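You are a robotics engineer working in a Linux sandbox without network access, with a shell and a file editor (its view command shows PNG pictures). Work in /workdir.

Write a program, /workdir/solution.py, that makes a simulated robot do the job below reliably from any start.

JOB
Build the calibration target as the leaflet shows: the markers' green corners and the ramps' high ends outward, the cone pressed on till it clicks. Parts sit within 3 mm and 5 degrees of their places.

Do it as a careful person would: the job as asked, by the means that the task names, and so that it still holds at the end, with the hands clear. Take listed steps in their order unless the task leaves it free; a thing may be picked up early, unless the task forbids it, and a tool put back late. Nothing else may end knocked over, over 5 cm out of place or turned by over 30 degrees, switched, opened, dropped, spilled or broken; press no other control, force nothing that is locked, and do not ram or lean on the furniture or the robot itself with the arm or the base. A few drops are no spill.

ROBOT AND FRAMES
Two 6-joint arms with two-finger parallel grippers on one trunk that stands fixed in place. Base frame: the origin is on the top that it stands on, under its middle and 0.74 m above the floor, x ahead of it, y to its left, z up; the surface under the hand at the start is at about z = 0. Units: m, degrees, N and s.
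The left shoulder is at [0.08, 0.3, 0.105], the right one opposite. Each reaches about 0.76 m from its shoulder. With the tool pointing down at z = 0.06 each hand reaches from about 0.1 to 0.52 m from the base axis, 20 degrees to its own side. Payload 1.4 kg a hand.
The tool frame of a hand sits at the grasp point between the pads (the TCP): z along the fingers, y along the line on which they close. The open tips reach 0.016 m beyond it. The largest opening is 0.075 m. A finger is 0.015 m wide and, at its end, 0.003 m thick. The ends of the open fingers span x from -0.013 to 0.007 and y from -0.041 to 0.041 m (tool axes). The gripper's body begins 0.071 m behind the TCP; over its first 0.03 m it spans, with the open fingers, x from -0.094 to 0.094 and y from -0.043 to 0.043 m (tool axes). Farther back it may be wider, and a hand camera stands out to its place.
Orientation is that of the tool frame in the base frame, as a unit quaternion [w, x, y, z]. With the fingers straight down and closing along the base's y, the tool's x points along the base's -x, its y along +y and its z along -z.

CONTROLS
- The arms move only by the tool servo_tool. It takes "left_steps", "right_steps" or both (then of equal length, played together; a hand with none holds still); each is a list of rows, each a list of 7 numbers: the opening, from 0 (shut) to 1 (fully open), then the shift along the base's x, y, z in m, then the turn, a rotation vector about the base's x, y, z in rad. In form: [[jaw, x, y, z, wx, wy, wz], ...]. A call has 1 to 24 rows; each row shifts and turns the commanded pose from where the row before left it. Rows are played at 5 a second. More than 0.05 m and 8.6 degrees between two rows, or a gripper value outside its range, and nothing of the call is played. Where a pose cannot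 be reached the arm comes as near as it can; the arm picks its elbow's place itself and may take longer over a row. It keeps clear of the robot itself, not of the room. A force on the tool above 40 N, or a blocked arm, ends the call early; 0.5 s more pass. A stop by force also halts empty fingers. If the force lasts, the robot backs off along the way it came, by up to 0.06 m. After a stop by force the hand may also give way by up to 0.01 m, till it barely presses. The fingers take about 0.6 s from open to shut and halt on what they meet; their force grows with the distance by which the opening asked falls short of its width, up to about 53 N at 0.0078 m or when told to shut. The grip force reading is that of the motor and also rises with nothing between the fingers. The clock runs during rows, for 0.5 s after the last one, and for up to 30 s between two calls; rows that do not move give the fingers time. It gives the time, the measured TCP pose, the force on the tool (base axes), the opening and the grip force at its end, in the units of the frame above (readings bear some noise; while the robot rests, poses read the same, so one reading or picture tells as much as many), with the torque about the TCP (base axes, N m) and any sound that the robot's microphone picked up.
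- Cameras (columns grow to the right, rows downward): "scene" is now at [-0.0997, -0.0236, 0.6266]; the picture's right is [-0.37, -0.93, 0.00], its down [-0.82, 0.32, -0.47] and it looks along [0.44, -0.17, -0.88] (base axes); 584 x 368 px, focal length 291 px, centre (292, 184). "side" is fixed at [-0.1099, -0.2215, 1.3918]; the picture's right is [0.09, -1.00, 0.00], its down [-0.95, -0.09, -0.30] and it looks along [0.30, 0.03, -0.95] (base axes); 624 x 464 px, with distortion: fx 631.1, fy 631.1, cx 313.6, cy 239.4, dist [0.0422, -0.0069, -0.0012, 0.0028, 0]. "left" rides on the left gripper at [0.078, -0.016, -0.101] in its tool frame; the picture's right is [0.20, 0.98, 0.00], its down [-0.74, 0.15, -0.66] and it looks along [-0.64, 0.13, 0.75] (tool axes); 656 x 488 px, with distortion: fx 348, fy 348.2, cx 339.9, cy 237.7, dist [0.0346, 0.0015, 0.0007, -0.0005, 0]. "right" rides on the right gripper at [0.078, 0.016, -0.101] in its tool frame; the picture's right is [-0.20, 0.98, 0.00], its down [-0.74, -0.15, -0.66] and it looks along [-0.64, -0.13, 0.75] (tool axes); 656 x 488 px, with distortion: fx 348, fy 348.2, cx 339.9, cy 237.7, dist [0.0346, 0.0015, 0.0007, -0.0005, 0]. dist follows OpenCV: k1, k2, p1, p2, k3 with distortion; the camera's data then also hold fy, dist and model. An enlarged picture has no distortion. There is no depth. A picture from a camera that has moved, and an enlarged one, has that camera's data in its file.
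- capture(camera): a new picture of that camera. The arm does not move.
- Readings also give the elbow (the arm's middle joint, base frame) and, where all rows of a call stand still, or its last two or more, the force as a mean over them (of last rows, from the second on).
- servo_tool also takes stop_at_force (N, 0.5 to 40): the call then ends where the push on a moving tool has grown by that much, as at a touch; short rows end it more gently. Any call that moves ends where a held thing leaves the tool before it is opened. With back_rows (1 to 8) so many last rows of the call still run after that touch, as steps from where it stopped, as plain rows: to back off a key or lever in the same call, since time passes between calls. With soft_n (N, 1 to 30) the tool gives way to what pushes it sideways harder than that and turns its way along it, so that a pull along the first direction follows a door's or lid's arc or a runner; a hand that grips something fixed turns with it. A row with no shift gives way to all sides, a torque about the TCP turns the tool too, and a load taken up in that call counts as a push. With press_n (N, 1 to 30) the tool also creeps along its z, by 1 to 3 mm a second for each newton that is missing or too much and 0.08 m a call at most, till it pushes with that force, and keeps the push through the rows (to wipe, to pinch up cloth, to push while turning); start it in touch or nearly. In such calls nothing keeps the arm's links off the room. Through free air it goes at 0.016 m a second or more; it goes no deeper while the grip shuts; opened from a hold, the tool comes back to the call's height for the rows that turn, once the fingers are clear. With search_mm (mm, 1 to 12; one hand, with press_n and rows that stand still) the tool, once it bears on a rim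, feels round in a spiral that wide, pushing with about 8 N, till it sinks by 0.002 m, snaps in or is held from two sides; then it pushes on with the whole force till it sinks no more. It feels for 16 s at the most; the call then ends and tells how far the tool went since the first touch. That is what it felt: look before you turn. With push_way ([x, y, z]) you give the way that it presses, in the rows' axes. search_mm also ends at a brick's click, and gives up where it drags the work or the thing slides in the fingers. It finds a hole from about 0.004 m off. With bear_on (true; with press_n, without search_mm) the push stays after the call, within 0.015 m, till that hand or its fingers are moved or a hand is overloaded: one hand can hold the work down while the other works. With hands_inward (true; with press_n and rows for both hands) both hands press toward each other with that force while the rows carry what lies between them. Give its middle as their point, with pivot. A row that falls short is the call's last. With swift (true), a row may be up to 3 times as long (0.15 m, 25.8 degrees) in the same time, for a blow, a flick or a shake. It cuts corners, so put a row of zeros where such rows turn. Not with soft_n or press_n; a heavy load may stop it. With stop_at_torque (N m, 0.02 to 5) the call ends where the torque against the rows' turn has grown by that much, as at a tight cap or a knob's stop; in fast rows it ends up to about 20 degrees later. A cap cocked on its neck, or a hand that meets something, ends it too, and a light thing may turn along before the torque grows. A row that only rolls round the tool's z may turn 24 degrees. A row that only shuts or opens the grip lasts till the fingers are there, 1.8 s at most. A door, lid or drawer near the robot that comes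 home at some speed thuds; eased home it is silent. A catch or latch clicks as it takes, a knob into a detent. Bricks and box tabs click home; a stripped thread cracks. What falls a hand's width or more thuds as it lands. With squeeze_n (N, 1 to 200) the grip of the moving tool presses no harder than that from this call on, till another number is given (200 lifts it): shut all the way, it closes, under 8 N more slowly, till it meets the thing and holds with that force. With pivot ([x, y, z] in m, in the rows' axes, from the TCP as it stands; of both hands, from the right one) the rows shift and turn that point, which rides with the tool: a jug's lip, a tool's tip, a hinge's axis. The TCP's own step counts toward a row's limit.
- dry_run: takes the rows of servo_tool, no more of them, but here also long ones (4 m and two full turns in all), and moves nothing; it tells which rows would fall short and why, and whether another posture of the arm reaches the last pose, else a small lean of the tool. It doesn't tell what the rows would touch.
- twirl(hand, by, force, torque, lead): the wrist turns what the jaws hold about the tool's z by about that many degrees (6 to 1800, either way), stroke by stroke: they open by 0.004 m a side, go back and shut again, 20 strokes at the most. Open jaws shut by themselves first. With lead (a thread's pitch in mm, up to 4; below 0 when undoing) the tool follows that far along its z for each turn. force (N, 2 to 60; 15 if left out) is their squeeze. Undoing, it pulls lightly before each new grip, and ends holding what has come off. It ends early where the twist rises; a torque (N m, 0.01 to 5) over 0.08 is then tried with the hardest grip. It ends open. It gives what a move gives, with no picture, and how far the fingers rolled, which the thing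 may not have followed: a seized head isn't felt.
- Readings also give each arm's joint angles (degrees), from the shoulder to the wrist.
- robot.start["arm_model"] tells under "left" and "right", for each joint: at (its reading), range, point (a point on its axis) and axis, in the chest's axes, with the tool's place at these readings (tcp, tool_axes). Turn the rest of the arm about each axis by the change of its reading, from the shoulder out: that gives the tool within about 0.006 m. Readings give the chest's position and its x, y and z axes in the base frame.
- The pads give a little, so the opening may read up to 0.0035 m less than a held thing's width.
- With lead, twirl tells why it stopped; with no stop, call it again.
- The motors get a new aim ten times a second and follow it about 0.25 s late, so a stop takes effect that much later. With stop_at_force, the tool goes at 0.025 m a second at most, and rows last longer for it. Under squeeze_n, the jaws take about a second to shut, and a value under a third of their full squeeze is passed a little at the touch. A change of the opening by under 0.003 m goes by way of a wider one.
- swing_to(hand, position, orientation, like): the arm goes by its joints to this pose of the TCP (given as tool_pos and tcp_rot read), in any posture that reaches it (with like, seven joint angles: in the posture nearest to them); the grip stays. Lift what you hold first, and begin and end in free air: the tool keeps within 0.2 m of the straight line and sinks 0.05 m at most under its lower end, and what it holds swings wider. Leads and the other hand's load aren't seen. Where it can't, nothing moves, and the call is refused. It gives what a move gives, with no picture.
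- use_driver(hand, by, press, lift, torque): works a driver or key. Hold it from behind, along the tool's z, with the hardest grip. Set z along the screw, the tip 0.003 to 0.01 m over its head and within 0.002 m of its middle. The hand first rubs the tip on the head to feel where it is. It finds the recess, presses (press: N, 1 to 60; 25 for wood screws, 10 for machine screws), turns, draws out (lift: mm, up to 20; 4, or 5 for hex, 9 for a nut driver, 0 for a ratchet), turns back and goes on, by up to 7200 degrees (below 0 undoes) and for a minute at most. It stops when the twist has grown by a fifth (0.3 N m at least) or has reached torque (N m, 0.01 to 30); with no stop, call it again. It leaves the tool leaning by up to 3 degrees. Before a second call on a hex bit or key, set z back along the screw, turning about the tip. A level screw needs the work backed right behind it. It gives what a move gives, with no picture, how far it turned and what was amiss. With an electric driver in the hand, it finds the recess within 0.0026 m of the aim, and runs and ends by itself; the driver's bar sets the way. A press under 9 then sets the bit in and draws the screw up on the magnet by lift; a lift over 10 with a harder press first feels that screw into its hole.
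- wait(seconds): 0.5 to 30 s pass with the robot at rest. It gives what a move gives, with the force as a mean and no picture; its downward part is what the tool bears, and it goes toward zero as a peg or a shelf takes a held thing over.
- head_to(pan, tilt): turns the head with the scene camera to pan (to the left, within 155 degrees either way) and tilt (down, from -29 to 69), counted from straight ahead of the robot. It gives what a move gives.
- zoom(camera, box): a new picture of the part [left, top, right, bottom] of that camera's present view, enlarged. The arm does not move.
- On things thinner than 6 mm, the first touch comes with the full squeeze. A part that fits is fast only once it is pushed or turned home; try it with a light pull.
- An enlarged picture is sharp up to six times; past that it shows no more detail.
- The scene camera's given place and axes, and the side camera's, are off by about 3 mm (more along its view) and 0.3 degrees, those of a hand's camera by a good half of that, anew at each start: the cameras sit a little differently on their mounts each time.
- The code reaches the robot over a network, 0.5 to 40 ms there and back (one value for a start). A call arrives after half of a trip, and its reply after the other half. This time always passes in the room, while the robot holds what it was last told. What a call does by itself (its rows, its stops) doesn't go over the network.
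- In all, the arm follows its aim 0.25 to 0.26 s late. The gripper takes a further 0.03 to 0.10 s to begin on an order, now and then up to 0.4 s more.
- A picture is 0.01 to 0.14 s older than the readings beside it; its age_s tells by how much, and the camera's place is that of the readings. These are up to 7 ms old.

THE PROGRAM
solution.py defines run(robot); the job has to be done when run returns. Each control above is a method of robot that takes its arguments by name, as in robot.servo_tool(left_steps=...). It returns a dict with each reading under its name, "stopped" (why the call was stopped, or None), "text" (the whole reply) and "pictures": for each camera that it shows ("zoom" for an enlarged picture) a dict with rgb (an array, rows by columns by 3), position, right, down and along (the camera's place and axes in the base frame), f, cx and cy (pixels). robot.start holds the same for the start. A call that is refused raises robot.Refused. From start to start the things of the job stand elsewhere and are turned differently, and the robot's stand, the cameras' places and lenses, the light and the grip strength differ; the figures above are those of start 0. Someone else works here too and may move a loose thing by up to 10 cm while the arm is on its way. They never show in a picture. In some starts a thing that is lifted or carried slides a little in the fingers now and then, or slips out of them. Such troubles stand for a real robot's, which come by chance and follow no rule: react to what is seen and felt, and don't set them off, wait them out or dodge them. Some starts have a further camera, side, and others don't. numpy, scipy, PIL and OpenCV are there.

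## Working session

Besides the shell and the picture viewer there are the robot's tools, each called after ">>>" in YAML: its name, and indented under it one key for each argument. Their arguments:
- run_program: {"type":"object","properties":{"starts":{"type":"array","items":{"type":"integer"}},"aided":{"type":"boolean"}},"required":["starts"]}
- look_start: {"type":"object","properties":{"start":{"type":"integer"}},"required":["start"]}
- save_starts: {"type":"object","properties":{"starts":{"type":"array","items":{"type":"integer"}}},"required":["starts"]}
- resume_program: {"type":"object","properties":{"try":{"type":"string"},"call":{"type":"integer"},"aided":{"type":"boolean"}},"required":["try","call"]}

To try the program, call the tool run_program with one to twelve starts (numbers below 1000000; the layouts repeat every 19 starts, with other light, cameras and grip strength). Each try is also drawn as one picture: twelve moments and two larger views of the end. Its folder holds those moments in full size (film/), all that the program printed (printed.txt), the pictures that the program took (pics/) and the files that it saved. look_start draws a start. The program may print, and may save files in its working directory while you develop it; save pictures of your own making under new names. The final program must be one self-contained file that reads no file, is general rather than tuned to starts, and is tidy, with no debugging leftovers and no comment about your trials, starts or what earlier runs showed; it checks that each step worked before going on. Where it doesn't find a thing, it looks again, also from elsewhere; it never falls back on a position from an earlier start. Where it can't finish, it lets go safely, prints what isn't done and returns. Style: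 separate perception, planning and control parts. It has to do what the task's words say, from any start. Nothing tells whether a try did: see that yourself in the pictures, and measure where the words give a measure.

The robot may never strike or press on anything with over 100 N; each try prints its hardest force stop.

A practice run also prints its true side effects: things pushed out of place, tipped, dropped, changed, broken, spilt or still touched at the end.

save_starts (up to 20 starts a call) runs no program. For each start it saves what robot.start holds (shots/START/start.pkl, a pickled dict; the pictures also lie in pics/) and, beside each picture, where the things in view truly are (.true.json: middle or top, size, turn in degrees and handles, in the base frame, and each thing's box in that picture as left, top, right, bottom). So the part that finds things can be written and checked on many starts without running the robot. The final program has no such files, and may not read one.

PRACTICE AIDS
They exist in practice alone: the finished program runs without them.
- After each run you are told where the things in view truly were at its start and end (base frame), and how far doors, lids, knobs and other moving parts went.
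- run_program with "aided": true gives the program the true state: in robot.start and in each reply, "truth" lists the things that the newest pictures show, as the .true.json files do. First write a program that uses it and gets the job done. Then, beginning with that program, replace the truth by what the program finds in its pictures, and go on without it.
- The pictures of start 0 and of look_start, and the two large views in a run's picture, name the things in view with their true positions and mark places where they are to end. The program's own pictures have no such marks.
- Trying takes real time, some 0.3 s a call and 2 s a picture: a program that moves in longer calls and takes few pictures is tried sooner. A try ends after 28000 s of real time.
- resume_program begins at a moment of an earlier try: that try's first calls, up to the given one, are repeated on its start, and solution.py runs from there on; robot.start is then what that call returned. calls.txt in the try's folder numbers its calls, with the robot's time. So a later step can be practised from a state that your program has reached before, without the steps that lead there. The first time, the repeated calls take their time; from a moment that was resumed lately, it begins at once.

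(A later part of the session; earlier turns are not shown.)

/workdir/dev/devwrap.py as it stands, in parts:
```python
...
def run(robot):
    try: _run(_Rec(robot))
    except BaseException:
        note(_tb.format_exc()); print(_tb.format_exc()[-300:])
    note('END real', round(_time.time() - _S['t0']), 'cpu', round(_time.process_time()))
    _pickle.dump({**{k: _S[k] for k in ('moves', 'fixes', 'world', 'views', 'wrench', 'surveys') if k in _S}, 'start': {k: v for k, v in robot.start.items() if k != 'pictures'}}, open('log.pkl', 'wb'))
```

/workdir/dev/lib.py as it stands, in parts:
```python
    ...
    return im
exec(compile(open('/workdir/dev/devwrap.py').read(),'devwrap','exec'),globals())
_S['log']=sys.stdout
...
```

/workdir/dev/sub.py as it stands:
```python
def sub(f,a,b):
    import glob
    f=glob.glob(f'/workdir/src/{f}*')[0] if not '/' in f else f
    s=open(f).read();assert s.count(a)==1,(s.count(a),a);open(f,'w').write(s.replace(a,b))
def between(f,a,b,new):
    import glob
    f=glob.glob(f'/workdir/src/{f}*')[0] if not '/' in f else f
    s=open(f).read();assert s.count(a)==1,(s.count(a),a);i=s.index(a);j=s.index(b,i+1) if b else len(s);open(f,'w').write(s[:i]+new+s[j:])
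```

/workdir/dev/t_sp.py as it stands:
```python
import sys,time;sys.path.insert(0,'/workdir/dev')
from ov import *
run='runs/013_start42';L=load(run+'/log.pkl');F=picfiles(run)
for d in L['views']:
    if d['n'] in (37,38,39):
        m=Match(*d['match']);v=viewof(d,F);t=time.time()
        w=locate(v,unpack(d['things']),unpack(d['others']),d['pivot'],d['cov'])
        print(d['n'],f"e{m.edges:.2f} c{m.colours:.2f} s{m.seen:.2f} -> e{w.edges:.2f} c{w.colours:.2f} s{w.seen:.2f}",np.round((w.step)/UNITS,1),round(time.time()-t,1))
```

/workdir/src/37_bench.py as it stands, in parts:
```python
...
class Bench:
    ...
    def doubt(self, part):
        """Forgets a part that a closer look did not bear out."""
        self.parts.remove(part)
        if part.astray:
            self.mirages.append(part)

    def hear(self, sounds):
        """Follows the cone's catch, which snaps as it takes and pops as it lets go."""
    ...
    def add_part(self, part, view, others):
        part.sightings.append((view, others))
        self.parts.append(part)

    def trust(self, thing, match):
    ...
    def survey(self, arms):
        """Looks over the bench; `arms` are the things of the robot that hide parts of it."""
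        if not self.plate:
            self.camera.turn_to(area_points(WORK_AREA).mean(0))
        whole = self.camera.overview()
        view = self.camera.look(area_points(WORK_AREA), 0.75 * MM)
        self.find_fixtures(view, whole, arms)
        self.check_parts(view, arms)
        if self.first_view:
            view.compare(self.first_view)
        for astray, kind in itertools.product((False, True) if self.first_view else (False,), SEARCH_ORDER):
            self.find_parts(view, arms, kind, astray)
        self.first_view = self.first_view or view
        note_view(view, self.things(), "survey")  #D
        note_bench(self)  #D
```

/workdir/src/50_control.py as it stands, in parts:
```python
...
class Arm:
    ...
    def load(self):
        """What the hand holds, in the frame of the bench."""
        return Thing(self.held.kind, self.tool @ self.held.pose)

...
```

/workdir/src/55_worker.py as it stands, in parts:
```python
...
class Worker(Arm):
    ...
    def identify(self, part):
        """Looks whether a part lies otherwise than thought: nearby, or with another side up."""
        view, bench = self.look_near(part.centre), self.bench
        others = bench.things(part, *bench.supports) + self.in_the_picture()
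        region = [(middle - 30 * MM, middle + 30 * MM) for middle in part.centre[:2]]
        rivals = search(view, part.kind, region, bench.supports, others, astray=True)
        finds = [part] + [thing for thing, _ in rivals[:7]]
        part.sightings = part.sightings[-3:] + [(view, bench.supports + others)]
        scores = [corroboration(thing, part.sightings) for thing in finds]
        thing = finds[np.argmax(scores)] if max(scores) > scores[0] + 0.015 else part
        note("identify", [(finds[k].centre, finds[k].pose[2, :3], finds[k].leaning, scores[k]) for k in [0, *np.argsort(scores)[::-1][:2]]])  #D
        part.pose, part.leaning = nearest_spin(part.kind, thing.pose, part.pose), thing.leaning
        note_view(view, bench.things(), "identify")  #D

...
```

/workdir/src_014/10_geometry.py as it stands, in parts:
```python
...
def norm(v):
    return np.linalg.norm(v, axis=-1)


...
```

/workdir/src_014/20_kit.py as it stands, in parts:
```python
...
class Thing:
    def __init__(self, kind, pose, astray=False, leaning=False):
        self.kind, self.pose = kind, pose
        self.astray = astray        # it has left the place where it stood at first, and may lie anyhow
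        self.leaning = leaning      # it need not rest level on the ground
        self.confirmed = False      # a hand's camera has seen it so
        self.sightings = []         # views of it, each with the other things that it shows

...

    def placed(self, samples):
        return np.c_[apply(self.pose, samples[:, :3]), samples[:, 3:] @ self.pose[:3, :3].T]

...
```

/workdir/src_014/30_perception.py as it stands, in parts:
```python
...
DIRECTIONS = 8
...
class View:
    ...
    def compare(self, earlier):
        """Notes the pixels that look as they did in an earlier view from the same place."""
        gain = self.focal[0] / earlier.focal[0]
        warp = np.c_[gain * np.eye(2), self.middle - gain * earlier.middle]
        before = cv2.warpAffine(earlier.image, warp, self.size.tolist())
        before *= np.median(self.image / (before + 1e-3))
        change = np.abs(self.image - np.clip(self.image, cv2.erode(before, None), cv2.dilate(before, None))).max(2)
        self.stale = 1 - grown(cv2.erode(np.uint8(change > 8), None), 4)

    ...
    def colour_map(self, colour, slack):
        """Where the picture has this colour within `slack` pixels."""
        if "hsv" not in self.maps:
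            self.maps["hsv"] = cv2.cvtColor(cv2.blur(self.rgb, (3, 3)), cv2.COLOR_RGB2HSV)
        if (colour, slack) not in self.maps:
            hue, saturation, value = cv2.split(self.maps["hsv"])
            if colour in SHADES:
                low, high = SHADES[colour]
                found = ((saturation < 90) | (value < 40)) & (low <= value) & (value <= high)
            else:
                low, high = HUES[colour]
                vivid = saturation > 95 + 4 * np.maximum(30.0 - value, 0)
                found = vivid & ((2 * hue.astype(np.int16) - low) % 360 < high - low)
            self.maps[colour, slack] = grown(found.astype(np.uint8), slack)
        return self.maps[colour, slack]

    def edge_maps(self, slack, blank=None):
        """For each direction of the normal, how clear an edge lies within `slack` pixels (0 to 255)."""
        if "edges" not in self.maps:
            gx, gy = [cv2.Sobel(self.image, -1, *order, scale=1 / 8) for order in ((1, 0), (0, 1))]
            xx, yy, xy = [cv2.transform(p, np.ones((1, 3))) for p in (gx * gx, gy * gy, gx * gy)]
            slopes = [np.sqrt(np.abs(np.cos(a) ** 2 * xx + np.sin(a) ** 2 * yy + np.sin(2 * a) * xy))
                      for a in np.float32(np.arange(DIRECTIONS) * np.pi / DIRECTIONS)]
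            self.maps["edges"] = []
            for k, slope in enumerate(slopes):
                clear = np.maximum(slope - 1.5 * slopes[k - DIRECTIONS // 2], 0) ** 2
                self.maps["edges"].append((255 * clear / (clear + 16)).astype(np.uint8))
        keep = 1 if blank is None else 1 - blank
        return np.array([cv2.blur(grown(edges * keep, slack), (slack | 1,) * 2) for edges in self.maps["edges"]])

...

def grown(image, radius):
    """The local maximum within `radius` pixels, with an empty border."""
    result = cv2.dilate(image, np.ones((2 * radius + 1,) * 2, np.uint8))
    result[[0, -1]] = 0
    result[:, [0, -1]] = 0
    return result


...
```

```bash
cd /workdir && python3 - <<'EOF'
import sys; sys.path.insert(0,'dev')
from sub import *
between('30','''        if "edges" not in self.maps:
''','''        keep = 1 if blank is None''','''        if "edges" not in self.maps:
            self.maps["edges"] = directed_edges(self.image)
''')
sub('30','''def grown(image, radius):
''','''def directed_edges(image):
    """For each direction of the normal, how clear an edge each pixel lies on (0 to 255)."""
    xx, yy, xy = np.zeros((3, *image.shape[:2]), np.float32)
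    for channel in range(3):
        gx, gy = [cv2.Sobel(image[..., channel], -1, *order, scale=1 / 8) for order in ((1, 0), (0, 1))]
        xx += gx * gx
        yy += gy * gy
        xy += gx * gy

    def slope(angle):
        return np.sqrt(np.abs(np.cos(angle) ** 2 * xx + np.sin(angle) ** 2 * yy + np.sin(2 * angle) * xy))

    angles = np.float32(np.arange(DIRECTIONS) * np.pi / DIRECTIONS)
    clarities = (np.maximum(slope(a) - 1.5 * slope(a + np.float32(np.pi / 2)), 0) ** 2 for a in angles)
    return [np.uint8(255 * clear / (clear + 16)) for clear in clarities]


def grown(image, radius):
''')
between('30','''        before = cv2.warpAffine(earlier.image, warp''','''        self.stale = 1 - grown''','''        change = 0
        for channel in range(3):
            now, before = self.image[..., channel], cv2.warpAffine(earlier.image[..., channel], warp, self.size.tolist())
            before *= np.median(now / (before + 1e-3))
            change = np.maximum(change, np.abs(now - np.clip(now, cv2.erode(before, None), cv2.dilate(before, None))))
''')
sub('30','''vivid = saturation > 95 + 4 * np.maximum(30.0 - value, 0)''','''vivid = saturation > 215 - 4 * np.minimum(value, 30)''')
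sub('20','''    def placed(self, samples):
''','''    def add_sighting(self, view, others):
        self.sightings = self.sightings[-3:] + [(view, [Thing(other.kind, other.pose) for other in others])]

    def placed(self, samples):
''')
sub('20','''# views of it, each with the other things that it shows''','''# the last views of it, each with the other things that it shows''')
sub('37','''        part.sightings.append((view, others))
        self.parts.append(part)
''','''        if part.astray:
            part.add_sighting(view, others)
        self.parts.append(part)
''')
sub('37','''            self.mirages.append(part)''','''            self.mirages.append(Thing(part.kind, part.pose))''')
sub('37','''        self.first_view = self.first_view or view
''','''        view.maps.clear()
        self.first_view = self.first_view or view
''')
sub('55','''        part.sightings = part.sightings[-3:] + [(view, bench.supports + others)]
''','''        part.add_sighting(view, bench.supports + others)
''')
sub('dev/devwrap.py','''round(_time.process_time()))''','''round(_time.process_time()), 'peakMB', __import__('resource').getrusage(0).ru_maxrss // 1024)''')
EOF
python3 dev/t_mem.py; python3 dev/t_sp.py
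```

```text
libs                                     rss 79 anon 37 peak 79 0.4
import                                   rss 90 anon 47 peak 109 1.0
survey                                   rss 194 anon 143 peak 230 36.5
[1532  897]
choose                                   rss 194 anon 143 peak 194 36.7
path                                     rss 194 anon 143 peak 194 36.8
relay corner marker at row 1, column 2   rss 194 anon 143 peak 194 44.4
relay ramp block at row 0, column 2      rss 194 anon 143 peak 194 53.9
relay red ball post at row 1, column -1  rss 194 anon 143 peak 194 55.0
first                                    rss 209 anon 156 peak 209 55.1
[1555  982]
view                                     rss 222 anon 170 peak 226 55.2
compare                                  rss 229 anon 176 peak 229 55.3
edges                                    rss 253 anon 201 peak 253 55.4
search                                   rss 259 anon 206 peak 262 77.5
search                                   rss 263 anon 211 peak 264 77.7
37 e0.12 c1.00 s0.59 -> e0.12 c1.00 s0.59 [0.1 0.3 0.7 0.6 0.1 0. ] 0.3
38 e0.31 c1.00 s0.43 -> e0.62 c1.00 s0.83 [ -1.   -0.2 -25.1   0.2   0.1   0. ] 0.6
39 e0.38 c1.00 s0.27 -> e0.49 c1.00 s0.83 [ -0.1   0.4 -25.7   0.7  -1.    0. ] 0.8
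```

```bash
cd /workdir && awk '$1>=735 && $1<=787' runs/015_start1/log.txt | grep -v "   move\|tightness\|path height\|thing\|seated?\|leaflet\| plate \[" | cut -c1-250; echo; awk '$1>=735' runs/015_start11/log.txt | grep -v "   move\|tightness\|path height\|thing\|seated?\|leaflet\| plate \[" | cut -c1-250 | tail -32
```

```text
740 1187s search corner marker False []
740 1187s search corner marker True [[[0.3487 -0.0009 0.0431] [-0.79 0.6094 -0.025] 0.4757] [[0.3446 0.0056 0.0479] [-0.0172 -0.6327 -0.77] 0.474] [[0.3447 0.0056 0.0477] [0.5569 -0.0101 -0.83] 0.4729]]
740 1187s INSPECT corner marker [0.3487 -0.0009 0.0431] right 2.41
743 1228s   see base plate 3 step [-0.54 0.03 -0.15 0.23 0.16 -0.04] sd0 2.60 sd [0.56 0.20 0.94 0.16 0.22 0.11] e0.88 c1.00 s0.15
743 1228s identify [[[0.3487 -0.0009 0.0431] [-0.79 0.6094 -0.025] True 0.3602] [[0.3487 -0.0009 0.0431] [-0.79 0.6094 -0.025] True 0.3602] [[0.3466 -0.0085 0.0414] [-0.44 -0.88 -0.1668] True 0.3144]]
744 1228s   see base plate 3 step [0.54 -0.33 -0.05 0.04 0.06 -0.11] sd0 1.40 sd [0.48 0.17 0.79 0.13 0.20 0.09] e0.88 c1.00 s0.15
744 1228s   see corner marker 1 step [0.06 -8.01 -1.48 3.49 3.29 3.48] sd0 5.20 sd [0.69 0.31 1.06 0.79 1.05 0.79] e0.41 c1.00 s1.00
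744 1228s costs [[inf] [inf] [inf]]
744 1228s PLAN corner marker at row -1, column 2 right cost 84.63 from [0.3487 -0.0075 0.0418] tilt 3 q [41.78 36.98 73.61 66.06 89.40 44.92] real 2245
746 1269s   see base plate 3 step [0.31 0.93 -0.01 0.02 0.15 0.25] sd0 2.30 sd [0.32 0.17 0.60 0.17 0.20 0.09] e0.79 c1.00 s0.16
746 1269s identify [[[0.3488 -0.0089 0.0416] [-0.82 0.5623 -0.0874] True 0.2677] [[0.345 0.0092 0.0413] [-0.91 0.0909 -0.3946] True 0.3685] [[0.3451 0.0092 0.041] [-0.0897 -0.91 -0.3943] True 0.3581]]
747 1269s   see base plate 3 step [0.33 1.00 0.10 0.02 0.06 0.21] sd0 1.00 sd [0.27 0.15 0.50 0.14 0.17 0.08] e0.79 c1.00 s0.14
747 1269s   see corner marker 1 step [-0.02 0.36 -0.04 0.30 -0.01 0.18] sd0 5.20 sd [0.47 0.14 1.05 0.55 0.34 0.48] e0.54 c1.00 s0.97
747 1269s costs [[inf] [inf] [inf]]
749 1319s PLAN corner marker at row -1, column 2 left cost 17.58 from [0.3462 0.0096 0.0417] tilt -70 q [54.81 7.99 119.86 19.11 119.85 45.05] real 2349
751 1323s   see base plate 3 step [-0.52 -0.50 0.12 0.08 0.21 -0.13] sd0 3.30 sd [1.16 0.36 0.88 0.17 0.28 0.24] e0.73 c1.00 s0.09
751 1323s identify [[[0.345 0.0096 0.0412] [-0.91 0.0856 -0.3947] True 0.278] [[0.345 0.0096 0.0412] [-0.91 0.0856 -0.3947] True 0.278] [[0.3278 0.0101 0.0303] [-0. 0. -1.00] False 0.192]]
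752 1323s   see base plate 3 step [1.87 -0.13 0.09 0.11 0.07 -0.08] sd0 1.70 sd [1.12 0.40 0.84 0.17 0.26 0.23] e0.41 c1.00 s0.09
752 1323s   see corner marker 1 step [-0.19 -2.59 0.52 2.02 -7.33 -0.78] sd0 5.30 sd [2.08 0.32 1.15 0.86 0.71 1.33] e0.20 c0.35 s1.00
752 1323s SETBACK the corner marker is not where it was 
765 1354s search corner marker False []
765 1354s search corner marker True [[[0.3474 0.0337 0.0439] [-0.82 0.5694 -0.0871] 0.5287] [[0.3482 -0.001 0.0438] [-0.79 0.6094 -0.0244] 0.5078] [[0.3627 0.0058 0.0358] [-0.0157 -0.79 0.6128] 0.4788]]
765 1354s INSPECT corner marker [0.3474 0.0337 0.0439] left 2.36
767 1390s   see base plate 3 step [-0.68 0.75 0.00 0.17 0.14 -0.15] sd0 2.90 sd [0.36 0.34 0.36 0.09 0.17 0.09] e0.87 c1.00 s0.18
767 1390s identify [[[0.3474 0.0337 0.0439] [-0.82 0.5694 -0.0871] True 0.3779] [[0.3474 0.0337 0.0439] [-0.82 0.5694 -0.0871] True 0.3779] [[0.3648 0.0396 0.0224] [-0.595 -0.78 0.1974] True 0.3096]]
768 1390s   see base plate 3 step [-0.05 0.96 -0.08 0.03 0.05 0.03] sd0 1.00 sd [0.30 0.27 0.27 0.07 0.14 0.08] e0.87 c1.00 s0.17
768 1390s   see corner marker 1 step [2.24 2.90 -1.25 -3.67 -1.86 0.02] sd0 5.20 sd [0.68 0.42 0.98 1.16 0.51 1.28] e0.27 c1.00 s1.00
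768 1390s SETBACK the corner marker is not where it was 
781 1410s search corner marker False []
781 1410s search corner marker True [[[0.3473 0.0336 0.0455] [-0.607 -0.79 -0.0903] 0.5664] [[0.3482 -0.0008 0.0439] [-0.79 0.61 -0.0211] 0.5023] [[0.3486 -0.0009 0.0433] [-0.61 -0.79 -0.0265] 0.4939]]
781 1410s INSPECT corner marker [0.3473 0.0336 0.0455] left 2.37
783 1435s   see base plate 3 step [-0.31 0.76 -0.26 0.19 0.11 -0.15] sd0 2.80 sd [0.37 0.35 0.37 0.10 0.17 0.09] e0.86 c1.00 s0.17
783 1435s identify [[[0.3473 0.0336 0.0455] [-0.607 -0.79 -0.0903] True 0.3602] [[0.3473 0.0336 0.0455] [-0.607 -0.79 -0.0903] True 0.3602] [[0.3611 0.0297 0.0387] [-0.77 -0.203 0.6033] True 0.279]]
784 1435s   see base plate 3 step [0.04 1.03 -0.09 0.03 0.05 0.03] sd0 1.00 sd [0.30 0.28 0.27 0.08 0.14 0.08] e0.87 c1.00 s0.17
784 1435s   see corner marker 1 step [2.11 7.49 -2.78 -2.30 0.75 1.20] sd0 5.20 sd [0.86 0.49 1.19 1.04 0.56 0.99] e0.27 c1.00 s1.00
784 1435s SETBACK the corner marker is not where it was 
787 1456s GAVEUP corner marker at row -1, column 2

755 1247s identify [[[0.3558 -0.489 0.0124] [-0. 0. -1.00] False 0.5966] [[0.3552 -0.4879 0.0124] [-0. 0. -1.00] False 0.5968] [[0.3558 -0.489 0.0124] [-0. 0. -1.00] False 0.5966]]
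756 1247s   see block tray 1 step [0.48 -0.06 0.08 -0.00 -0.02 -0.03] sd0 1.60 sd [0.33 1.09 0.89 0.23 0.24 0.14] e0.34 c1.00 s0.28
756 1247s WIDER
756 1247s   see block tray 1 step [0.10 -0.62 1.28 0.02 0.14 -0.04] sd0 8.90 sd [1.19 3.98 3.25 0.59 0.57 0.25] e0.92 c1.00 s0.28
756 1247s   see corner marker 1 step [-0.44 0.94 -0.30 -0.09 0.22 0.38] sd0 6.80 sd [0.38 0.29 0.68 0.45 0.42 0.49] e0.59 c0.97 s1.00
756 1247s costs [[inf] [inf] [inf] [inf]]
756 1247s PLAN corner marker at row 1, column 2 right cost 51.12 from [0.3553 -0.4883 0.0137] tilt -35 q [-43.01 4.45 127.20 19.12 64.41 -36.33] real 2163
758 1280s   see block tray 1 step [-0.74 -0.27 -0.89 -0.18 -0.00 0.13] sd0 2.30 sd [1.01 1.47 0.86 0.22 0.30 0.26] e0.86 c1.00 s0.09
758 1280s identify [[[0.3553 -0.4883 0.0123] [-0. -0. -1.00] False 0.5902] [[0.3553 -0.4883 0.0123] [-0. -0. -1.00] False 0.5902] [[0.3555 -0.487 0.0124] [-0. 0. -1.00] False 0.5898]]
759 1280s   see block tray 1 step [0.38 -0.09 0.17 -0.06 0.00 0.05] sd0 2.00 sd [1.01 1.47 0.85 0.20 0.30 0.26] e0.82 c1.00 s0.10
759 1280s   see corner marker 1 step [0.74 1.29 -0.12 -0.01 0.03 -0.46] sd0 4.60 sd [0.77 0.11 0.40 0.20 0.27 0.62] e0.57 c1.00 s0.72
761 1302s   see block tray 1 step [-0.22 0.00 -0.55 -0.02 -0.03 -0.00] sd0 1.90 sd [0.88 1.39 0.55 0.20 0.27 0.26] e0.47 c1.00 s0.08
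761 1302s   see corner marker 1 step [0.06 0.38 0.05 0.00 -0.00 0.08] sd0 2.70 sd [1.50 0.24 0.54 0.22 0.27 1.25] e0.50 c1.00 s0.15
761 1302s SETBACK the corner marker is not where it was 
774 1310s search corner marker False []
774 1310s search corner marker True [[[0.3556 -0.4888 0.0124] [-0. 0. -1.00] 0.6342] [[0.3556 -0.4889 0.0124] [-0. 0. -1.00] 0.6264] [[0.3513 -0.4845 0.0182] [-0.0094 -0.0158 -1.00] 0.6017]]
774 1310s INSPECT corner marker [0.3556 -0.4888 0.0124] right 2.23
776 1346s   see block tray 1 step [-1.16 -0.69 0.31 -0.07 0.07 0.07] sd0 2.30 sd [0.34 1.04 0.89 0.23 0.24 0.15] e0.93 c1.00 s0.28
776 1346s identify [[[0.3556 -0.4888 0.0124] [-0. 0. -1.00] False 0.5871] [[0.3553 -0.4878 0.0124] [-0. 0. -1.00] False 0.5955] [[0.3552 -0.4878 0.0124] [-0. 0. -1.00] False 0.5875]]
777 1346s   see block tray 1 step [0.65 0.05 0.08 0.01 -0.01 -0.03] sd0 1.60 sd [0.34 1.10 0.89 0.23 0.24 0.14] e0.23 c1.00 s0.29
777 1346s WIDER
777 1346s   see block tray 1 step [0.18 -0.90 1.44 -0.01 0.05 -0.07] sd0 8.90 sd [1.22 3.98 3.24 0.59 0.56 0.26] e0.92 c1.00 s0.28
777 1346s   see corner marker 1 step [-0.22 0.77 -0.48 -0.14 0.19 0.51] sd0 6.80 sd [0.39 0.29 0.69 0.45 0.42 0.51] e0.56 c1.00 s1.00
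777 1346s costs [[inf] [inf] [inf] [inf]]
777 1346s PLAN corner marker at row 1, column 2 right cost 71.13 from [0.3553 -0.4881 0.0137] tilt -35 q [-43.03 4.41 127.31 18.89 64.37 -36.14] real 2398
779 1384s   see block tray 1 step [-0.87 -0.30 -1.07 -0.20 -0.00 0.14] sd0 2.30 sd [1.01 1.47 0.85 0.23 0.30 0.27] e0.77 c1.00 s0.08
779 1384s identify [[[0.3553 -0.4881 0.0123] [-0. -0. -1.00] False 0.582] [[0.3556 -0.4868 0.0124] [-0. 0. -1.00] False 0.5857] [[0.3553 -0.4881 0.0123] [-0. -0. -1.00] False 0.582]]
780 1384s   see block tray 1 step [0.58 0.03 0.27 0.05 0.00 -0.04] sd0 2.00 sd [1.03 1.47 0.84 0.23 0.30 0.27] e0.21 c1.00 s0.10
780 1384s   see corner marker 1 step [2.29 1.09 0.37 -0.06 0.06 0.20] sd0 4.60 sd [0.72 0.12 0.40 0.22 0.28 0.63] e0.53 c1.00 s0.81
782 1407s   see block tray 1 step [-0.17 -0.01 -0.37 -0.04 -0.03 0.01] sd0 1.90 sd [0.89 1.39 0.57 0.22 0.27 0.27] e0.46 c1.00 s0.07
782 1407s   see corner marker 1 step [-0.06 0.16 -0.02 0.01 0.00 0.72] sd0 2.70 sd [1.52 0.28 0.55 0.23 0.27 1.19] e0.37 c1.00 s0.16
782 1407s SETBACK the corner marker is not where it was 
```

```bash
cd /workdir && cat > dev/an17.py <<'EOF'
import sys,re,glob,os;sys.path.insert(0,'/workdir/dev')
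import numpy as np,pickle
good=[];bad=[];hg=[];hb=[]
for run in sorted(glob.glob('runs/015_*')):
    if not os.path.exists(run+'/log.pkl'): continue
    L=pickle.load(open(run+'/log.pkl','rb'));T={s['n']:s['truth'] for s in L['surveys']};kind=None
    for l in open(run+'/log.txt'):
        w=l.split()
        if len(w)<4: continue
        if w[2] in('INSPECT','PLAN'): kind=w[3]
        if w[2]=='identify' or (w[2]=='search' and ' True [[' in l):
            if w[2]=='identify':
                m=re.findall(r'\[\[([^\[\]]*)\] \[[^\]]*\] (\w+) ([\d.-]+)\]',l)[1];k=kind
            else:
                m=re.findall(r'\[\[([^\[\]]*)\] \[[^\]]*\]() ([\d.-]+)\]',l)[0];k=w[3]
            c=L['world'][:3,:3]@np.array(m[0].split(),float)+L['world'][:3,3]
            d=min(np.linalg.norm(c-x['centre']) for x in T[int(w[0])]) if k!='cone' else 0
            ((good if d<.02 else bad) if w[2]=='identify' else (hg if d<.02 else hb)).append((round(float(m[2]),2),k,run[-2:],w[0],round(d*1e3)))
for x in (good,bad,hg,hb): print(len(x),sorted(x)[:14])
EOF
python3 dev/an17.py; grep -h " identify" runs/01[34]_*/log.txt runs/015_start11/log.txt | python3 -c "
import sys,re
print(sorted(round(float(re.findall(r'(?:True|False) ([\d.-]+)\]',l)[1]),2) for l in sys.stdin)[:25])"; awk '$1>=105 && $1<=150' runs/015_start11/log.txt | grep "search large\|identify\|SETBACK\|see large" | cut -c1-230
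```

```text
98 [(0.47, 'corner', '13', '826', 8), (0.48, 'corner', 't5', '841', 1), (0.51, 'spindle', '13', '55', 1), (0.54, 'corner', '13', '829', 2), (0.54, 'corner', 't1', '627', 2), (0.54, 'spindle', '13', '58', 2), (0.55, 'corner', 't5', '844', 1), (0.56, 'corner', 't5', '450', 2), (0.57, 'corner', '13', '666', 1), (0.58, 'corner', 't5', '453', 1), (0.59, 'blue', '13', '521', 1), (0.59, 'blue', '13', '524', 1), (0.59, 'corner', '13', '732', 1), (0.59, 'corner', 't1', '630', 2)]
8 [(0.28, 'corner', 't1', '751', 97), (0.32, 'corner', 't1', '1001', 65), (0.32, 'corner', 't1', '998', 64), (0.36, 'corner', 't1', '743', 87), (0.36, 'corner', 't1', '783', 122), (0.37, 'corner', 't1', '746', 97), (0.38, 'corner', 't1', '767', 121), (0.4, 'corner', 't1', '995', 64)]
20 [(0.56, 'spindle', '13', '52', 3), (0.59, 'corner', '13', '726', 1), (0.59, 'corner', 't5', '838', 1), (0.6, 'corner', 't5', '612', 1), (0.6, 'spindle', 't1', '52', 1), (0.61, 'blue', '13', '519', 1), (0.62, 'corner', '13', '693', 1), (0.66, 'red', '13', '343', 1), (0.66, 'yellow', 't1', '454', 0), (0.68, 'red', 't1', '352', 1), (0.72, 'corner', 't1', '624', 2), (0.72, 'ramp', 't1', '1076', 1), (0.72, 'red', 't1', '385', 2), (0.74, 'corner', 't5', '933', 1)]
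4 [(0.48, 'corner', 't1', '740', 87), (0.53, 'corner', 't1', '765', 121), (0.57, 'corner', 't1', '781', 122), (0.59, 'corner', 't5', '447', 34)]
[0.53, 0.54, 0.56, 0.58, 0.58, 0.59, 0.59, 0.59, 0.59, 0.59, 0.6, 0.6, 0.64, 0.64, 0.65, 0.66, 0.66, 0.67, 0.67, 0.7, 0.7, 0.7, 0.7, 0.7, 0.71]
110 203s search large step disc False [[[0.4071 -0.4109 0.006] [0. 0. 1.00] 0.79] [[0.4524 -0.0098 0.006] [0. 0. 1.00] 0.3544] [[0.2202 -0.42 0.024] [0. 0. 1.00] 0.29]]
113 226s identify [[[0.4071 -0.4109 0.006] [0. 0. 1.00] False 0.74] [[0.3975 -0.4033 0.006] [0. 0. 1.00] False 0.78] [[0.3973 -0.4032 0.0171] [0.0029 -0.0032 1.00] True 0.77]]
114 226s   see large step disc 1 step [0.49 -0.59 -0.09 -0.03 -0.07 -0.00] sd0 4.70 sd [0.35 0.19 0.80 0.27 0.27 3.00] e0.29 c1.00 s1.00
114 226s SETBACK the large step disc is not where it was 
128 244s search large step disc False [[[0.4071 -0.4109 0.006] [0. 0. 1.00] 0.78] [[0.4523 -0.0099 0.006] [0. 0. 1.00] 0.3524] [[0.2203 -0.4201 0.024] [0. 0. 1.00] 0.2984]]
131 267s identify [[[0.4071 -0.4109 0.006] [0. 0. 1.00] False 0.74] [[0.3976 -0.4034 0.006] [0. 0. 1.00] False 0.77] [[0.3974 -0.4033 0.0169] [0.0035 -0.0019 1.00] True 0.77]]
132 267s   see large step disc 1 step [0.40 -0.61 -0.47 -0.04 -0.07 -0.00] sd0 4.70 sd [0.37 0.20 0.84 0.27 0.28 3.00] e0.27 c1.00 s1.00
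132 267s SETBACK the large step disc is not where it was 
146 284s search large step disc False [[[0.4071 -0.4109 0.006] [0. 0. 1.00] 0.78] [[0.4525 -0.0106 0.006] [0. 0. 1.00] 0.3253] [[0.223 -0.4196 0.024] [0. 0. 1.00] 0.302]]
146 284s search large step disc True [[[0.4057 -0.4098 0.006] [0. 0. 1.00] 0.81] [[0.4027 -0.4075 0.0115] [-0.001 0.0082 -1.00] 0.83] [[0.3992 -0.4048 0.028] [-1.00 0. 0.] 0.6324]]
149 316s identify [[[0.3992 -0.4048 0.028] [-1.00 0. 0.] False 0.4096] [[0.3976 -0.4038 0.017] [-0.0023 -0.0059 1.00] True 0.77] [[0.3976 -0.4038 0.0169] [-0.0089 -0.0042 -1.00] True 0.76]]
150 316s   see large step disc 1 step [0.12 -0.16 0.83 -0.22 0.10 0.00] sd0 5.40 sd [0.38 0.20 0.62 0.89 0.78 3.00] e0.84 c1.00 s1.00
```

```bash
cd /workdir && ls && wc -l src/* && cat src/55_worker*
```

```text
dev
pics
runs
shots
solution.py
src
src_010
src_013
src_014
start0
view
   237 src/10_geometry.py
   242 src/20_kit.py
   114 src/25_robot.py
   450 src/30_perception.py
    81 src/35_calibration.py
   151 src/37_bench.py
   232 src/40_planning.py
   212 src/50_control.py
   274 src/55_worker.py
   165 src/60_job.py
  2158 total
# ======================================================================================
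# Control: taking parts and setting them in
# ======================================================================================

PARKING = {"left": (25, 0.26), "right": (-120, 0.32)}       # azimuth and distance from the arm's base
WAITING = {"left": (0, 0.26), "right": (-85, 0.28)}         # the same with a load, which stays over the table
RETRIES = np.array([(0, 0, 0), (0, 0, 0), (1.5, 0, 0), (-1.5, 0, 0), (0, 1.5, 0), (0, -1.5, 0)]) * MM
CLICK_FORCE = 33        # the hardest push on the cone, in N


def nearest_spin(kind, goal, pose):
    """The goal pose of a part, spun about its axis to be nearest to its pose if it is round."""
    if kind.symmetry:
        return goal
    return pose_of(goal[:3, 3], turn_onto(pose[:3, 2], goal[:3, 2]) @ pose[:3, :3])


class Worker(Arm):
    """An arm with its skills at the bench; each is guided and checked through the hand's camera."""

    def __init__(self, robot, side, bench):
        self.bench, self.partner = bench, None
        self.calibrated = False
        super().__init__(robot, side)

    def read(self, reply):
        super().read(reply)
        self.bench.hear(str(reply.get("heard")))

    def own_bulk(self, partner=None):
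        """The rest of the robot; `partner` is the other arm's tool pose, if not its present one."""
        return [MAST, Thing(SHOULDER, pose_of(self.kinematics.base)), self.partner.body(partner)]

    def terrain(self, left_out=None, partner=None):
        """What the hand has to clear."""
        return Terrain(self.bench.things(left_out) + self.own_bulk(partner))

    def azimuth_of(self, point):
        return np.arctan2(*(point - self.kinematics.base)[1::-1]) / DEG

    def pose_around(self, azimuth, distance, height, lean, roll=0):
        """A tool pose by its place around the arm's base, with its angles in degrees."""
        heading = rot(EZ * azimuth * DEG)
        return pose_of(self.kinematics.base + heading @ [distance, 0, height],
                       heading @ rot(-EY * lean * DEG) @ rot(EZ * roll * DEG) @ DOWN)

    def draw_in(self):
        self.slide_to(self.pose_around(self.azimuth_of(self.tool[:3, 3]), 0.3, 0.17, 15), 25 * MM)

    @property
    def parking(self):
        return self.pose_around(*(WAITING if self.held else PARKING)[self.side], 0.16, 15)

    def park(self):
        if norm(self.parking[:3, 3] - self.tool[:3, 3]) > 0.04:
            self.travel(self.terrain(), self.parking)

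    def calibrate(self):
        """Learns the arm's errors from a few looks at the nearest large fixture, and at the plate."""
        bench = self.bench
        near = min(bench.supports, key=lambda thing: norm(thing.centre - self.kinematics.base) - thing.kind.radius)
        looks = [(near, 0, 0.25, 0.18, 10, 0), (near, -20, 0.3, 0.15, 5, 50), (near, 15, 0.3, 0.15, 5, -50)]
        if near is not bench.plate:
            looks.append((bench.plate, 0, 0.45, 0.16, 30, 0))
        self.opening, finger_fits = FULL_OPENING, []
        for target, turn, *place in looks:
            self.travel(self.terrain(), self.pose_around(self.azimuth_of(target.centre) + turn, *place))
            view = self.look()
            for _ in range(2 if turn == 0 else 1):
                self.sight(view, [target] + bench.things(target, *bench.easels), bench.easels)
            finger_fits.append(self.find_fingers())
        self.model.fingers = max(finger_fits, key=lambda fit: fit[0])[1]
        self.calibrated = True

    # ---- looking

    def look_near(self, point):
        """A view from the hand, whose pose is corrected on the fixtures around a point."""
        view, bench = self.look(), self.bench
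        if ground_heights(point[None, :2], [bench.plate])[0]:
            self.sight(view, [bench.plate], bench.things(bench.plate))
        elif near := [thing for thing in bench.supports if norm(thing.centre - point) < thing.kind.radius + 0.1]:
            self.sight(view, near, bench.things(*near), sliding(0.4 * MM, 0.1 * DEG))
        return view

    def spot(self, part, distance):
        """Looks at a part, which may be off by about `distance`, and updates its pose."""
        view = self.look_near(part.centre)
        looseness = sliding(distance, distance * DEG / MM, part.leaning)
        found = self.sight(view, [part], self.bench.things(part), looseness, 0.4)
        if not found:
            self.bench.doubt(part)
            raise Trouble(f"the {part.kind.name} is not where it was")
        part.pose, part.confirmed = nearest_spin(part.kind, found[0].pose, part.pose), True

    def identify(self, part):
        """Looks whether a part lies otherwise than thought: nearby, or with another side up."""
        view, bench = self.look_near(part.centre), self.bench
        others = bench.things(part, *bench.supports) + self.in_the_picture()
        region = [(middle - 30 * MM, middle + 30 * MM) for middle in part.centre[:2]]
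        rivals = search(view, part.kind, region, bench.supports, others, astray=True)
        finds = [part] + [thing for thing, _ in rivals[:7]]
        part.add_sighting(view, bench.supports + others)
        scores = [corroboration(thing, part.sightings) for thing in finds]
        thing = finds[np.argmax(scores)] if max(scores) > scores[0] + 0.015 else part
        note("identify", [(finds[k].centre, finds[k].pose[2, :3], finds[k].leaning, scores[k]) for k in [0, *np.argsort(scores)[::-1][:2]]])  #D
        part.pose, part.leaning = nearest_spin(part.kind, thing.pose, part.pose), thing.leaning
        note_view(view, bench.things(), "identify")  #D

    def check_load(self, looseness):
        """Updates how the part lies in the fingers, searching wider if it has slid."""
        if self.width < EMPTY:
            raise Trouble(f"the {self.held.kind.name} has slipped out of the fingers")
        fits = []
        for factor in (1, 3, 8):
            fits.append(self.find_load(self.bench.things(), looseness * factor))
            match, held = max(fits, key=lambda fit: quality(fit[0]))
            hidden = fits[0][0].seen < 0.35
            if quality(match) > 0.58 or hidden:
                break
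        if quality(match) > 0.42:
            self.held = held
        elif not hidden:
            raise Trouble(f"the {held.kind.name} is not seen in the fingers")

    def check_load_at(self, goal, looseness=1):
        self.check_load(looseness)
        self.look_near(goal[:3, 3])
        note_truth(self)  #D

    # ---- taking

    def approach(self, plan):
        """Hovers over a part and looks at it; tells whether it lies as planned."""
        planned = plan.part.pose
        self.opening = plan.opening
        self.travel(self.terrain(), shifted(planned @ plan.grasp, HOVER * EZ))
        if plan.part.astray:
            self.identify(plan.part)
        self.spot(plan.part, 3 * MM)
        return lies_at(plan.part, planned, 6 * MM, 10 * DEG)

    def take(self, plan):
        part = plan.part
        self.slide_to(shifted(part.pose @ plan.grasp, 6 * MM * EZ))
        self.spot(part, 1.5 * MM)
        for tolerance in np.linspace(1.1, 2.7, 5) * MM:
            self.slide_to(part.pose @ plan.grasp)
            error = norm(step_between(self.tool, part.pose @ plan.grasp)[:3])
            note("grasp error", step_between(self.tool, part.pose @ plan.grasp) / UNITS)  #D
            if error < tolerance:
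                break
        if error > 4 * MM:
            raise Trouble(f"the fingers do not get round the {part.kind.name}")
        self.set_jaws(0)
        note("closed", self.width, self.reply[self.side + "_grasp_force"], step_between(self.tool, part.pose @ plan.grasp) / UNITS)  #D
        if not plan.least < self.width < plan.opening - 5 * MM:
            raise Trouble(f"the fingers missed the {part.kind.name}")
        self.bench.parts.remove(part)
        self.held = Thing(part.kind, inverse(self.tool) @ part.pose)
        note_truth(self)  #D

    def lift(self):
        """Lifts the part; if it stays behind as the fingers rise, they let go of it."""
        place = self.load().pose
        self.rise(HOVER - 10 * MM, free=False)
        self.check_load(2)
        note("lifted", self.height_over(place))  #D
        note_truth(self)  #D
        if self.height_over(place) < 4 * MM:
            self.release(place)

    # ---- setting down

    def aim(self, goal, height=0):
        """The tool's pose that holds the part so high above a goal."""
        return shifted(nearest_spin(self.held.kind, goal, self.load().pose), height * EZ) @ inverse(self.held.pose)

    def height_over(self, goal):
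        return self.load().pose[2, 3] - goal[2, 3]

    def align(self, goal, depth):
        """Brings the part in line with its goal, just above where it enters."""
        for attempt in range(4):
            self.slide_to(self.aim(goal, depth + max(5 - attempt, 3) * MM))
            self.check_load_at(goal)
            error = step_between(self.load().pose, self.aim(goal, depth) @ self.held.pose)
            note("align error", error / UNITS)  #D
            if norm(error[:2]) < (0.7 + 0.1 * attempt) * MM and norm(error[3:]) < 1.2 * DEG:
                return

    def lower(self, goal, depth):
        """Lowers the part in stages; tells whether it went most of the way in."""
        for stage in np.arange(depth - 9 * MM, 6 * MM, -15 * MM):
            self.slide_to(self.aim(goal, stage), 5 * MM, free=False)
            note("stage", stage, self.height_over(goal), self.reply[self.side + "_contact_force"])  #D
            if self.height_over(goal) > stage + 6 * MM:
                return False
        self.slide_to(self.aim(goal), 5 * MM, free=False, push=3 * MM)
        note("insert error", step_between(self.tool, self.aim(goal)) / UNITS, self.reply[self.side + "_contact_force"])  #D
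        note_truth(self)  #D
        for _ in range(3):
            if depth and self.height_over(goal) > 1.5 * MM and self.push < 16:
                self.press(self.aim(goal))
                note("push", step_between(self.tool, self.aim(goal)) / UNITS, self.reply[self.side + "_contact_force"])  #D
        return self.height_over(goal) < 6 * MM

    def click_on(self, goal):
        """Presses the cone harder and harder; tells whether it clicked."""
        for _ in range(14):
            if self.bench.clicked or self.push > CLICK_FORCE:
                break
            self.press(self.aim(goal))
            note("press", step_between(self.tool, self.aim(goal)) / UNITS, self.reply[self.side + "_contact_force"])  #D
        return self.bench.clicked

    def set_down(self, goal, depth):
        """Carries the part to a goal, into or onto which it slides by `depth`."""
        kind = self.held.kind
        self.travel(self.terrain(), shifted(goal, (depth + 15 * MM) * EZ) @ inverse(self.held.pose))
        self.check_load_at(goal, 2)
        for offset in RETRIES:
            self.align(shifted(goal, offset), depth)
            entered = self.lower(shifted(goal, offset), depth)
            latching = kind is CONE and depth
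            if latching and (self.bench.clicked or entered and self.click_on(goal)):
                return
            self.relax()
            self.check_load_at(goal)
            note("set", entered, step_between(self.load().pose, self.aim(goal) @ self.held.pose) / UNITS)  #D
            if entered and not latching and lies_at(self.load(), goal, 5 * MM, 8 * DEG):
                return
            self.rise(depth + 6 * MM - self.height_over(goal), free=False)
        raise Trouble(f"the {kind.name} does not go into its place")

    def let_go(self):
        self.held = None
        self.set_jaws(self.width + 2 * GAP)
        self.rise(HOVER - 10 * MM)

    def release(self, goal):
        part = Thing(self.held.kind, goal, astray=True)
        self.bench.parts.append(part)
        self.let_go()
        return part

    def check_seat(self, part):
        """Looks whether a part that was let go sits as it should."""
        goal = part.pose  #D
        part.leaning = True
        self.spot(part, 1.5 * MM)
        note("released", np.divide(misplacement(part, goal), (MM, DEG)))  #D
        self.bench.tick_off(part)

    def put_aside(self):
        """Lays the part on a free spot of the table, however it lies in the fingers."""
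        terrain, points = self.terrain(), self.points()
        tools = np.array([self.pose_around(azimuth, distance, 0, 10)
                          for azimuth in range(-55, 56, 5) for distance in (0.2, 0.25, 0.3, 0.35)])
        lowest = apply(tools[0], points)[:, 2].min()
        tools = shifted(tools[tools[:, 1, 3] < WORK_AREA[1][1] - 0.05], (2 * MM - lowest) * EZ)
        room = terrain.clearance(shifted(tools, HOVER * EZ), points) + terrain.room_around(tools[:, :3, 3])
        tool = tools[room.argmax()]
        self.travel(terrain, shifted(tool, HOVER * EZ))
        self.slide_to(tool, 5 * MM, free=False)
        self.let_go()

    def recover(self):
        """After a setback: stops pushing, and opens the fingers unless they still hold their part."""
        self.relax()
        if self.held and self.width < EMPTY:
            self.held = None
        if not self.held and not self.opening:
            self.set_jaws(self.width + 2 * GAP)
```

```bash
cd /workdir && cat src/60_job* && cat dev/sub.py && cat dev/build.py
```

```text
# ======================================================================================
# The job: the leaflet's steps in their order, with a new look at the bench after each setback
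# ======================================================================================

PATIENCE = 36           # things to try for one seat
REPEATS = 6             # how often the same setback may come up there


class Job:
    def __init__(self, robot):
        self.setbacks = (Trouble, robot.Refused, ValueError)     # the last from a fit with nothing to go on
        self.bench = Bench(robot)
        self.arms = right, left = [Worker(robot, side, self.bench) for side in ("right", "left")]
        right.partner, left.partner = left, right
        self.landings = 0       # tries to set down the part that is held

    def survey(self):
        for arm in self.arms:
            if self.bench.plate:
                arm.recover()
            else:
                arm.draw_in()
            arm.park()
        self.bench.survey([arm.body() for arm in self.arms] + [arm.load() for arm in self.arms if arm.held])

    def parts_of(self, kind):
        return [part for part in self.bench.parts if part.kind is kind]

    def look_around(self, kind):
        """Searches the table through the hands' cameras for a part that the head does not see."""
        right, left = self.arms
        outlooks = [(right, azimuth, 0.2, 0.15, 0) for azimuth in (-90, -45, 0, 45)]
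        outlooks += [(right, azimuth, 0.33, 0.15, 5) for azimuth in (70, 35, 0, -35)]
        outlooks += [(left, azimuth, 0.25, 0.15, 0) for azimuth in (0, -40, -80)]
        for arm, *place in outlooks:
            self.ready(arm)
            with contextlib.suppress(Trouble):
                arm.travel(arm.terrain(), arm.pose_around(*place))
                view = arm.look_near(arm.tool[:3, 3])
                self.bench.find_parts(view, arm.in_the_picture() + arm.own_bulk(), kind, astray=True)
                note_view(view, self.bench.things(), "around")  #D
            if self.parts_of(kind):
                return
        raise Trouble(f"no {kind.name} is in sight")

    def inspect(self, part):
        """Has a close look at a part that lies astray, with the hand that gets the best view."""
        cost, tool, arm = min(((*lookout(arm, terrain, part.centre), arm) for arm, terrain in self.terrains().items()),
                              key=lambda option: option[0])
        note("INSPECT", part.kind.name, part.centre, arm.side, cost)  #D
        if not np.isfinite(cost):
            self.bench.doubt(part)
            raise Trouble(f"no hand gets near the {part.kind.name}")
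        self.ready(arm)
        arm.opening = FULL_OPENING
        arm.travel(arm.terrain(), tool)
        arm.identify(part)
        arm.spot(part, 3 * MM)
        self.bench.tick_off(part)

    def ready(self, arm):
        arm.partner.park()
        if not arm.calibrated:
            arm.calibrate()

    def terrains(self, left_out=None):
        return {arm: arm.terrain(left_out, arm.partner.parking) for arm in self.arms}

    def route(self, seat, part=None, relay=False):
        terrains, goal = self.terrains(part), self.bench.pose_in(seat)
        return Route(terrains, seat.kind, goal, stops_for(seat.kind, goal, terrains[self.arms[0]]) if relay else ())

    def choose(self, seats):
        """The plan for the first seat, with the part that leaves the best choice for the others."""
        parts = self.parts_of(seats[0].kind)
        parts = [part for part in parts if part.astray] or parts
        alike = [seat for seat in seats if seat.kind is seats[0].kind]
        plans = [[self.route(seat, part).taking(part) for part in parts] for seat in alike]
        note("costs", [[plan.cost for plan in row] for row in plans])  #D
        order = min(itertools.permutations(range(len(parts))),
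                    key=lambda picks: sum(min(row[k].cost, 2 * AWKWARD) for row, k in zip(plans, picks)))
        plan = plans[0][order[0]]
        if plan.cost > AWKWARD:
            plan = self.route(seats[0], plan.part, relay=True).taking(plan.part)
        if plan.cost > DESPERATE:
            options = [pinches(arm, terrain, plan.part) for arm, terrain in self.terrains().items()]
            plan = min([plan, *itertools.chain(*options)], key=lambda option: option.cost)
        if not np.isfinite(plan.cost):
            raise Trouble(f"no grasp takes the {plan.part.kind.name} to its place")
        return plan

    def fetch(self, seats):
        plan = self.choose(seats)
        known = plan.arm.calibrated
        self.ready(plan.arm)
        note_plan(plan, seats[0])  #D
        with plan.arm.trying(plan.part.pose @ plan.grasp):
            if known and plan.arm.approach(plan) and not self.bench.tick_off(plan.part):
                plan.arm.take(plan)
        if plan.arm.held:
            self.landings = 0
            plan.arm.lift()

    def deliver(self, arm, seat):
        cost, goal = self.route(seat).landing(arm)
        if cost > AWKWARD:
            cost, goal = self.route(seat, relay=True).landing(arm)
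        note("LANDING", cost, goal[:3, 3], goal[2, :3])  #D
        self.landings += 1
        if not np.isfinite(cost) or self.landings > 2:
            arm.put_aside()
            raise Trouble(f"the {seat.kind.name} had to be put aside")
        if np.allclose(goal[:3, 3], self.bench.pose_in(seat)[:3, 3]):
            arm.set_down(goal, seat.kind.depth)
            arm.check_seat(arm.release(goal))
        else:
            with arm.trying(goal @ inverse(arm.held.pose)):
                arm.set_down(goal, 0)
            arm.release(goal)

    def advance(self):
        """Does the next thing for the first open seat."""
        seats = self.bench.open_seats()
        parts = self.parts_of(seats[0].kind)
        if carriers := [arm for arm in self.arms if arm.held]:
            self.deliver(carriers[0], next(seat for seat in seats if seat.kind is carriers[0].held.kind))
        elif vague := [part for part in parts if part.astray and not part.confirmed]:
            self.inspect(vague[0])
        elif parts:
            self.fetch(seats)
        else:
            self.look_around(seats[0].kind)

    def run(self):
        tries, surveyed = Counter(), False
        while max(tries.values(), default=0) < PATIENCE:
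            progress = len(self.bench.seated)
            tries[progress] += 1
            try:
                if not surveyed or not self.bench.open_seats():
                    self.survey()
                    surveyed = True
                if not self.bench.open_seats():
                    print("The target is built.")
                    return
                self.advance()
            except self.setbacks as setback:
                print("Setback:", setback)
                note("SETBACK", setback, _tb.format_exc() if isinstance(setback, ValueError) else "")  #D
                tries[progress, str(setback)] += PATIENCE / REPEATS
                surveyed = False
        self.give_up()

    def give_up(self):
        for arm in self.arms:
            with contextlib.suppress(*self.setbacks):
                arm.recover()
                if arm.held:
                    arm.put_aside()
                arm.park()
        print("Not done:", "; ".join(seat.name for seat in self.bench.open_seats()))


def run(robot):
    Job(robot).run()
def sub(f,a,b):
    import glob
    f=glob.glob(f'/workdir/src/{f}*')[0] if not '/' in f else f
    s=open(f).read();assert s.count(a)==1,(s.count(a),a);open(f,'w').write(s.replace(a,b))
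def between(f,a,b,new):
    import glob
    f=glob.glob(f'/workdir/src/{f}*')[0] if not '/' in f else f
    s=open(f).read();assert s.count(a)==1,(s.count(a),a);i=s.index(a);j=s.index(b,i+1) if b else len(s);open(f,'w').write(s[:i]+new+s[j:])
import glob,sys
final=len(sys.argv)>1 and sys.argv[1]=='final'
s='\n\n\n'.join(open(f).read().strip('\n') for f in sorted(glob.glob('/workdir/src/*.py')))+'\n'
if final: s=''.join(l for l in s.splitlines(True) if not l.rstrip().endswith('#D'))
else:
    s+='\n\n'+open('/workdir/dev/devwrap.py').read()
    for f in sys.argv[1:]: s+='\n'+open(f).read()
compile(s,'solution.py','exec');open('/workdir/solution.py','w').write(s);print(len(s.splitlines()),'lines')
```

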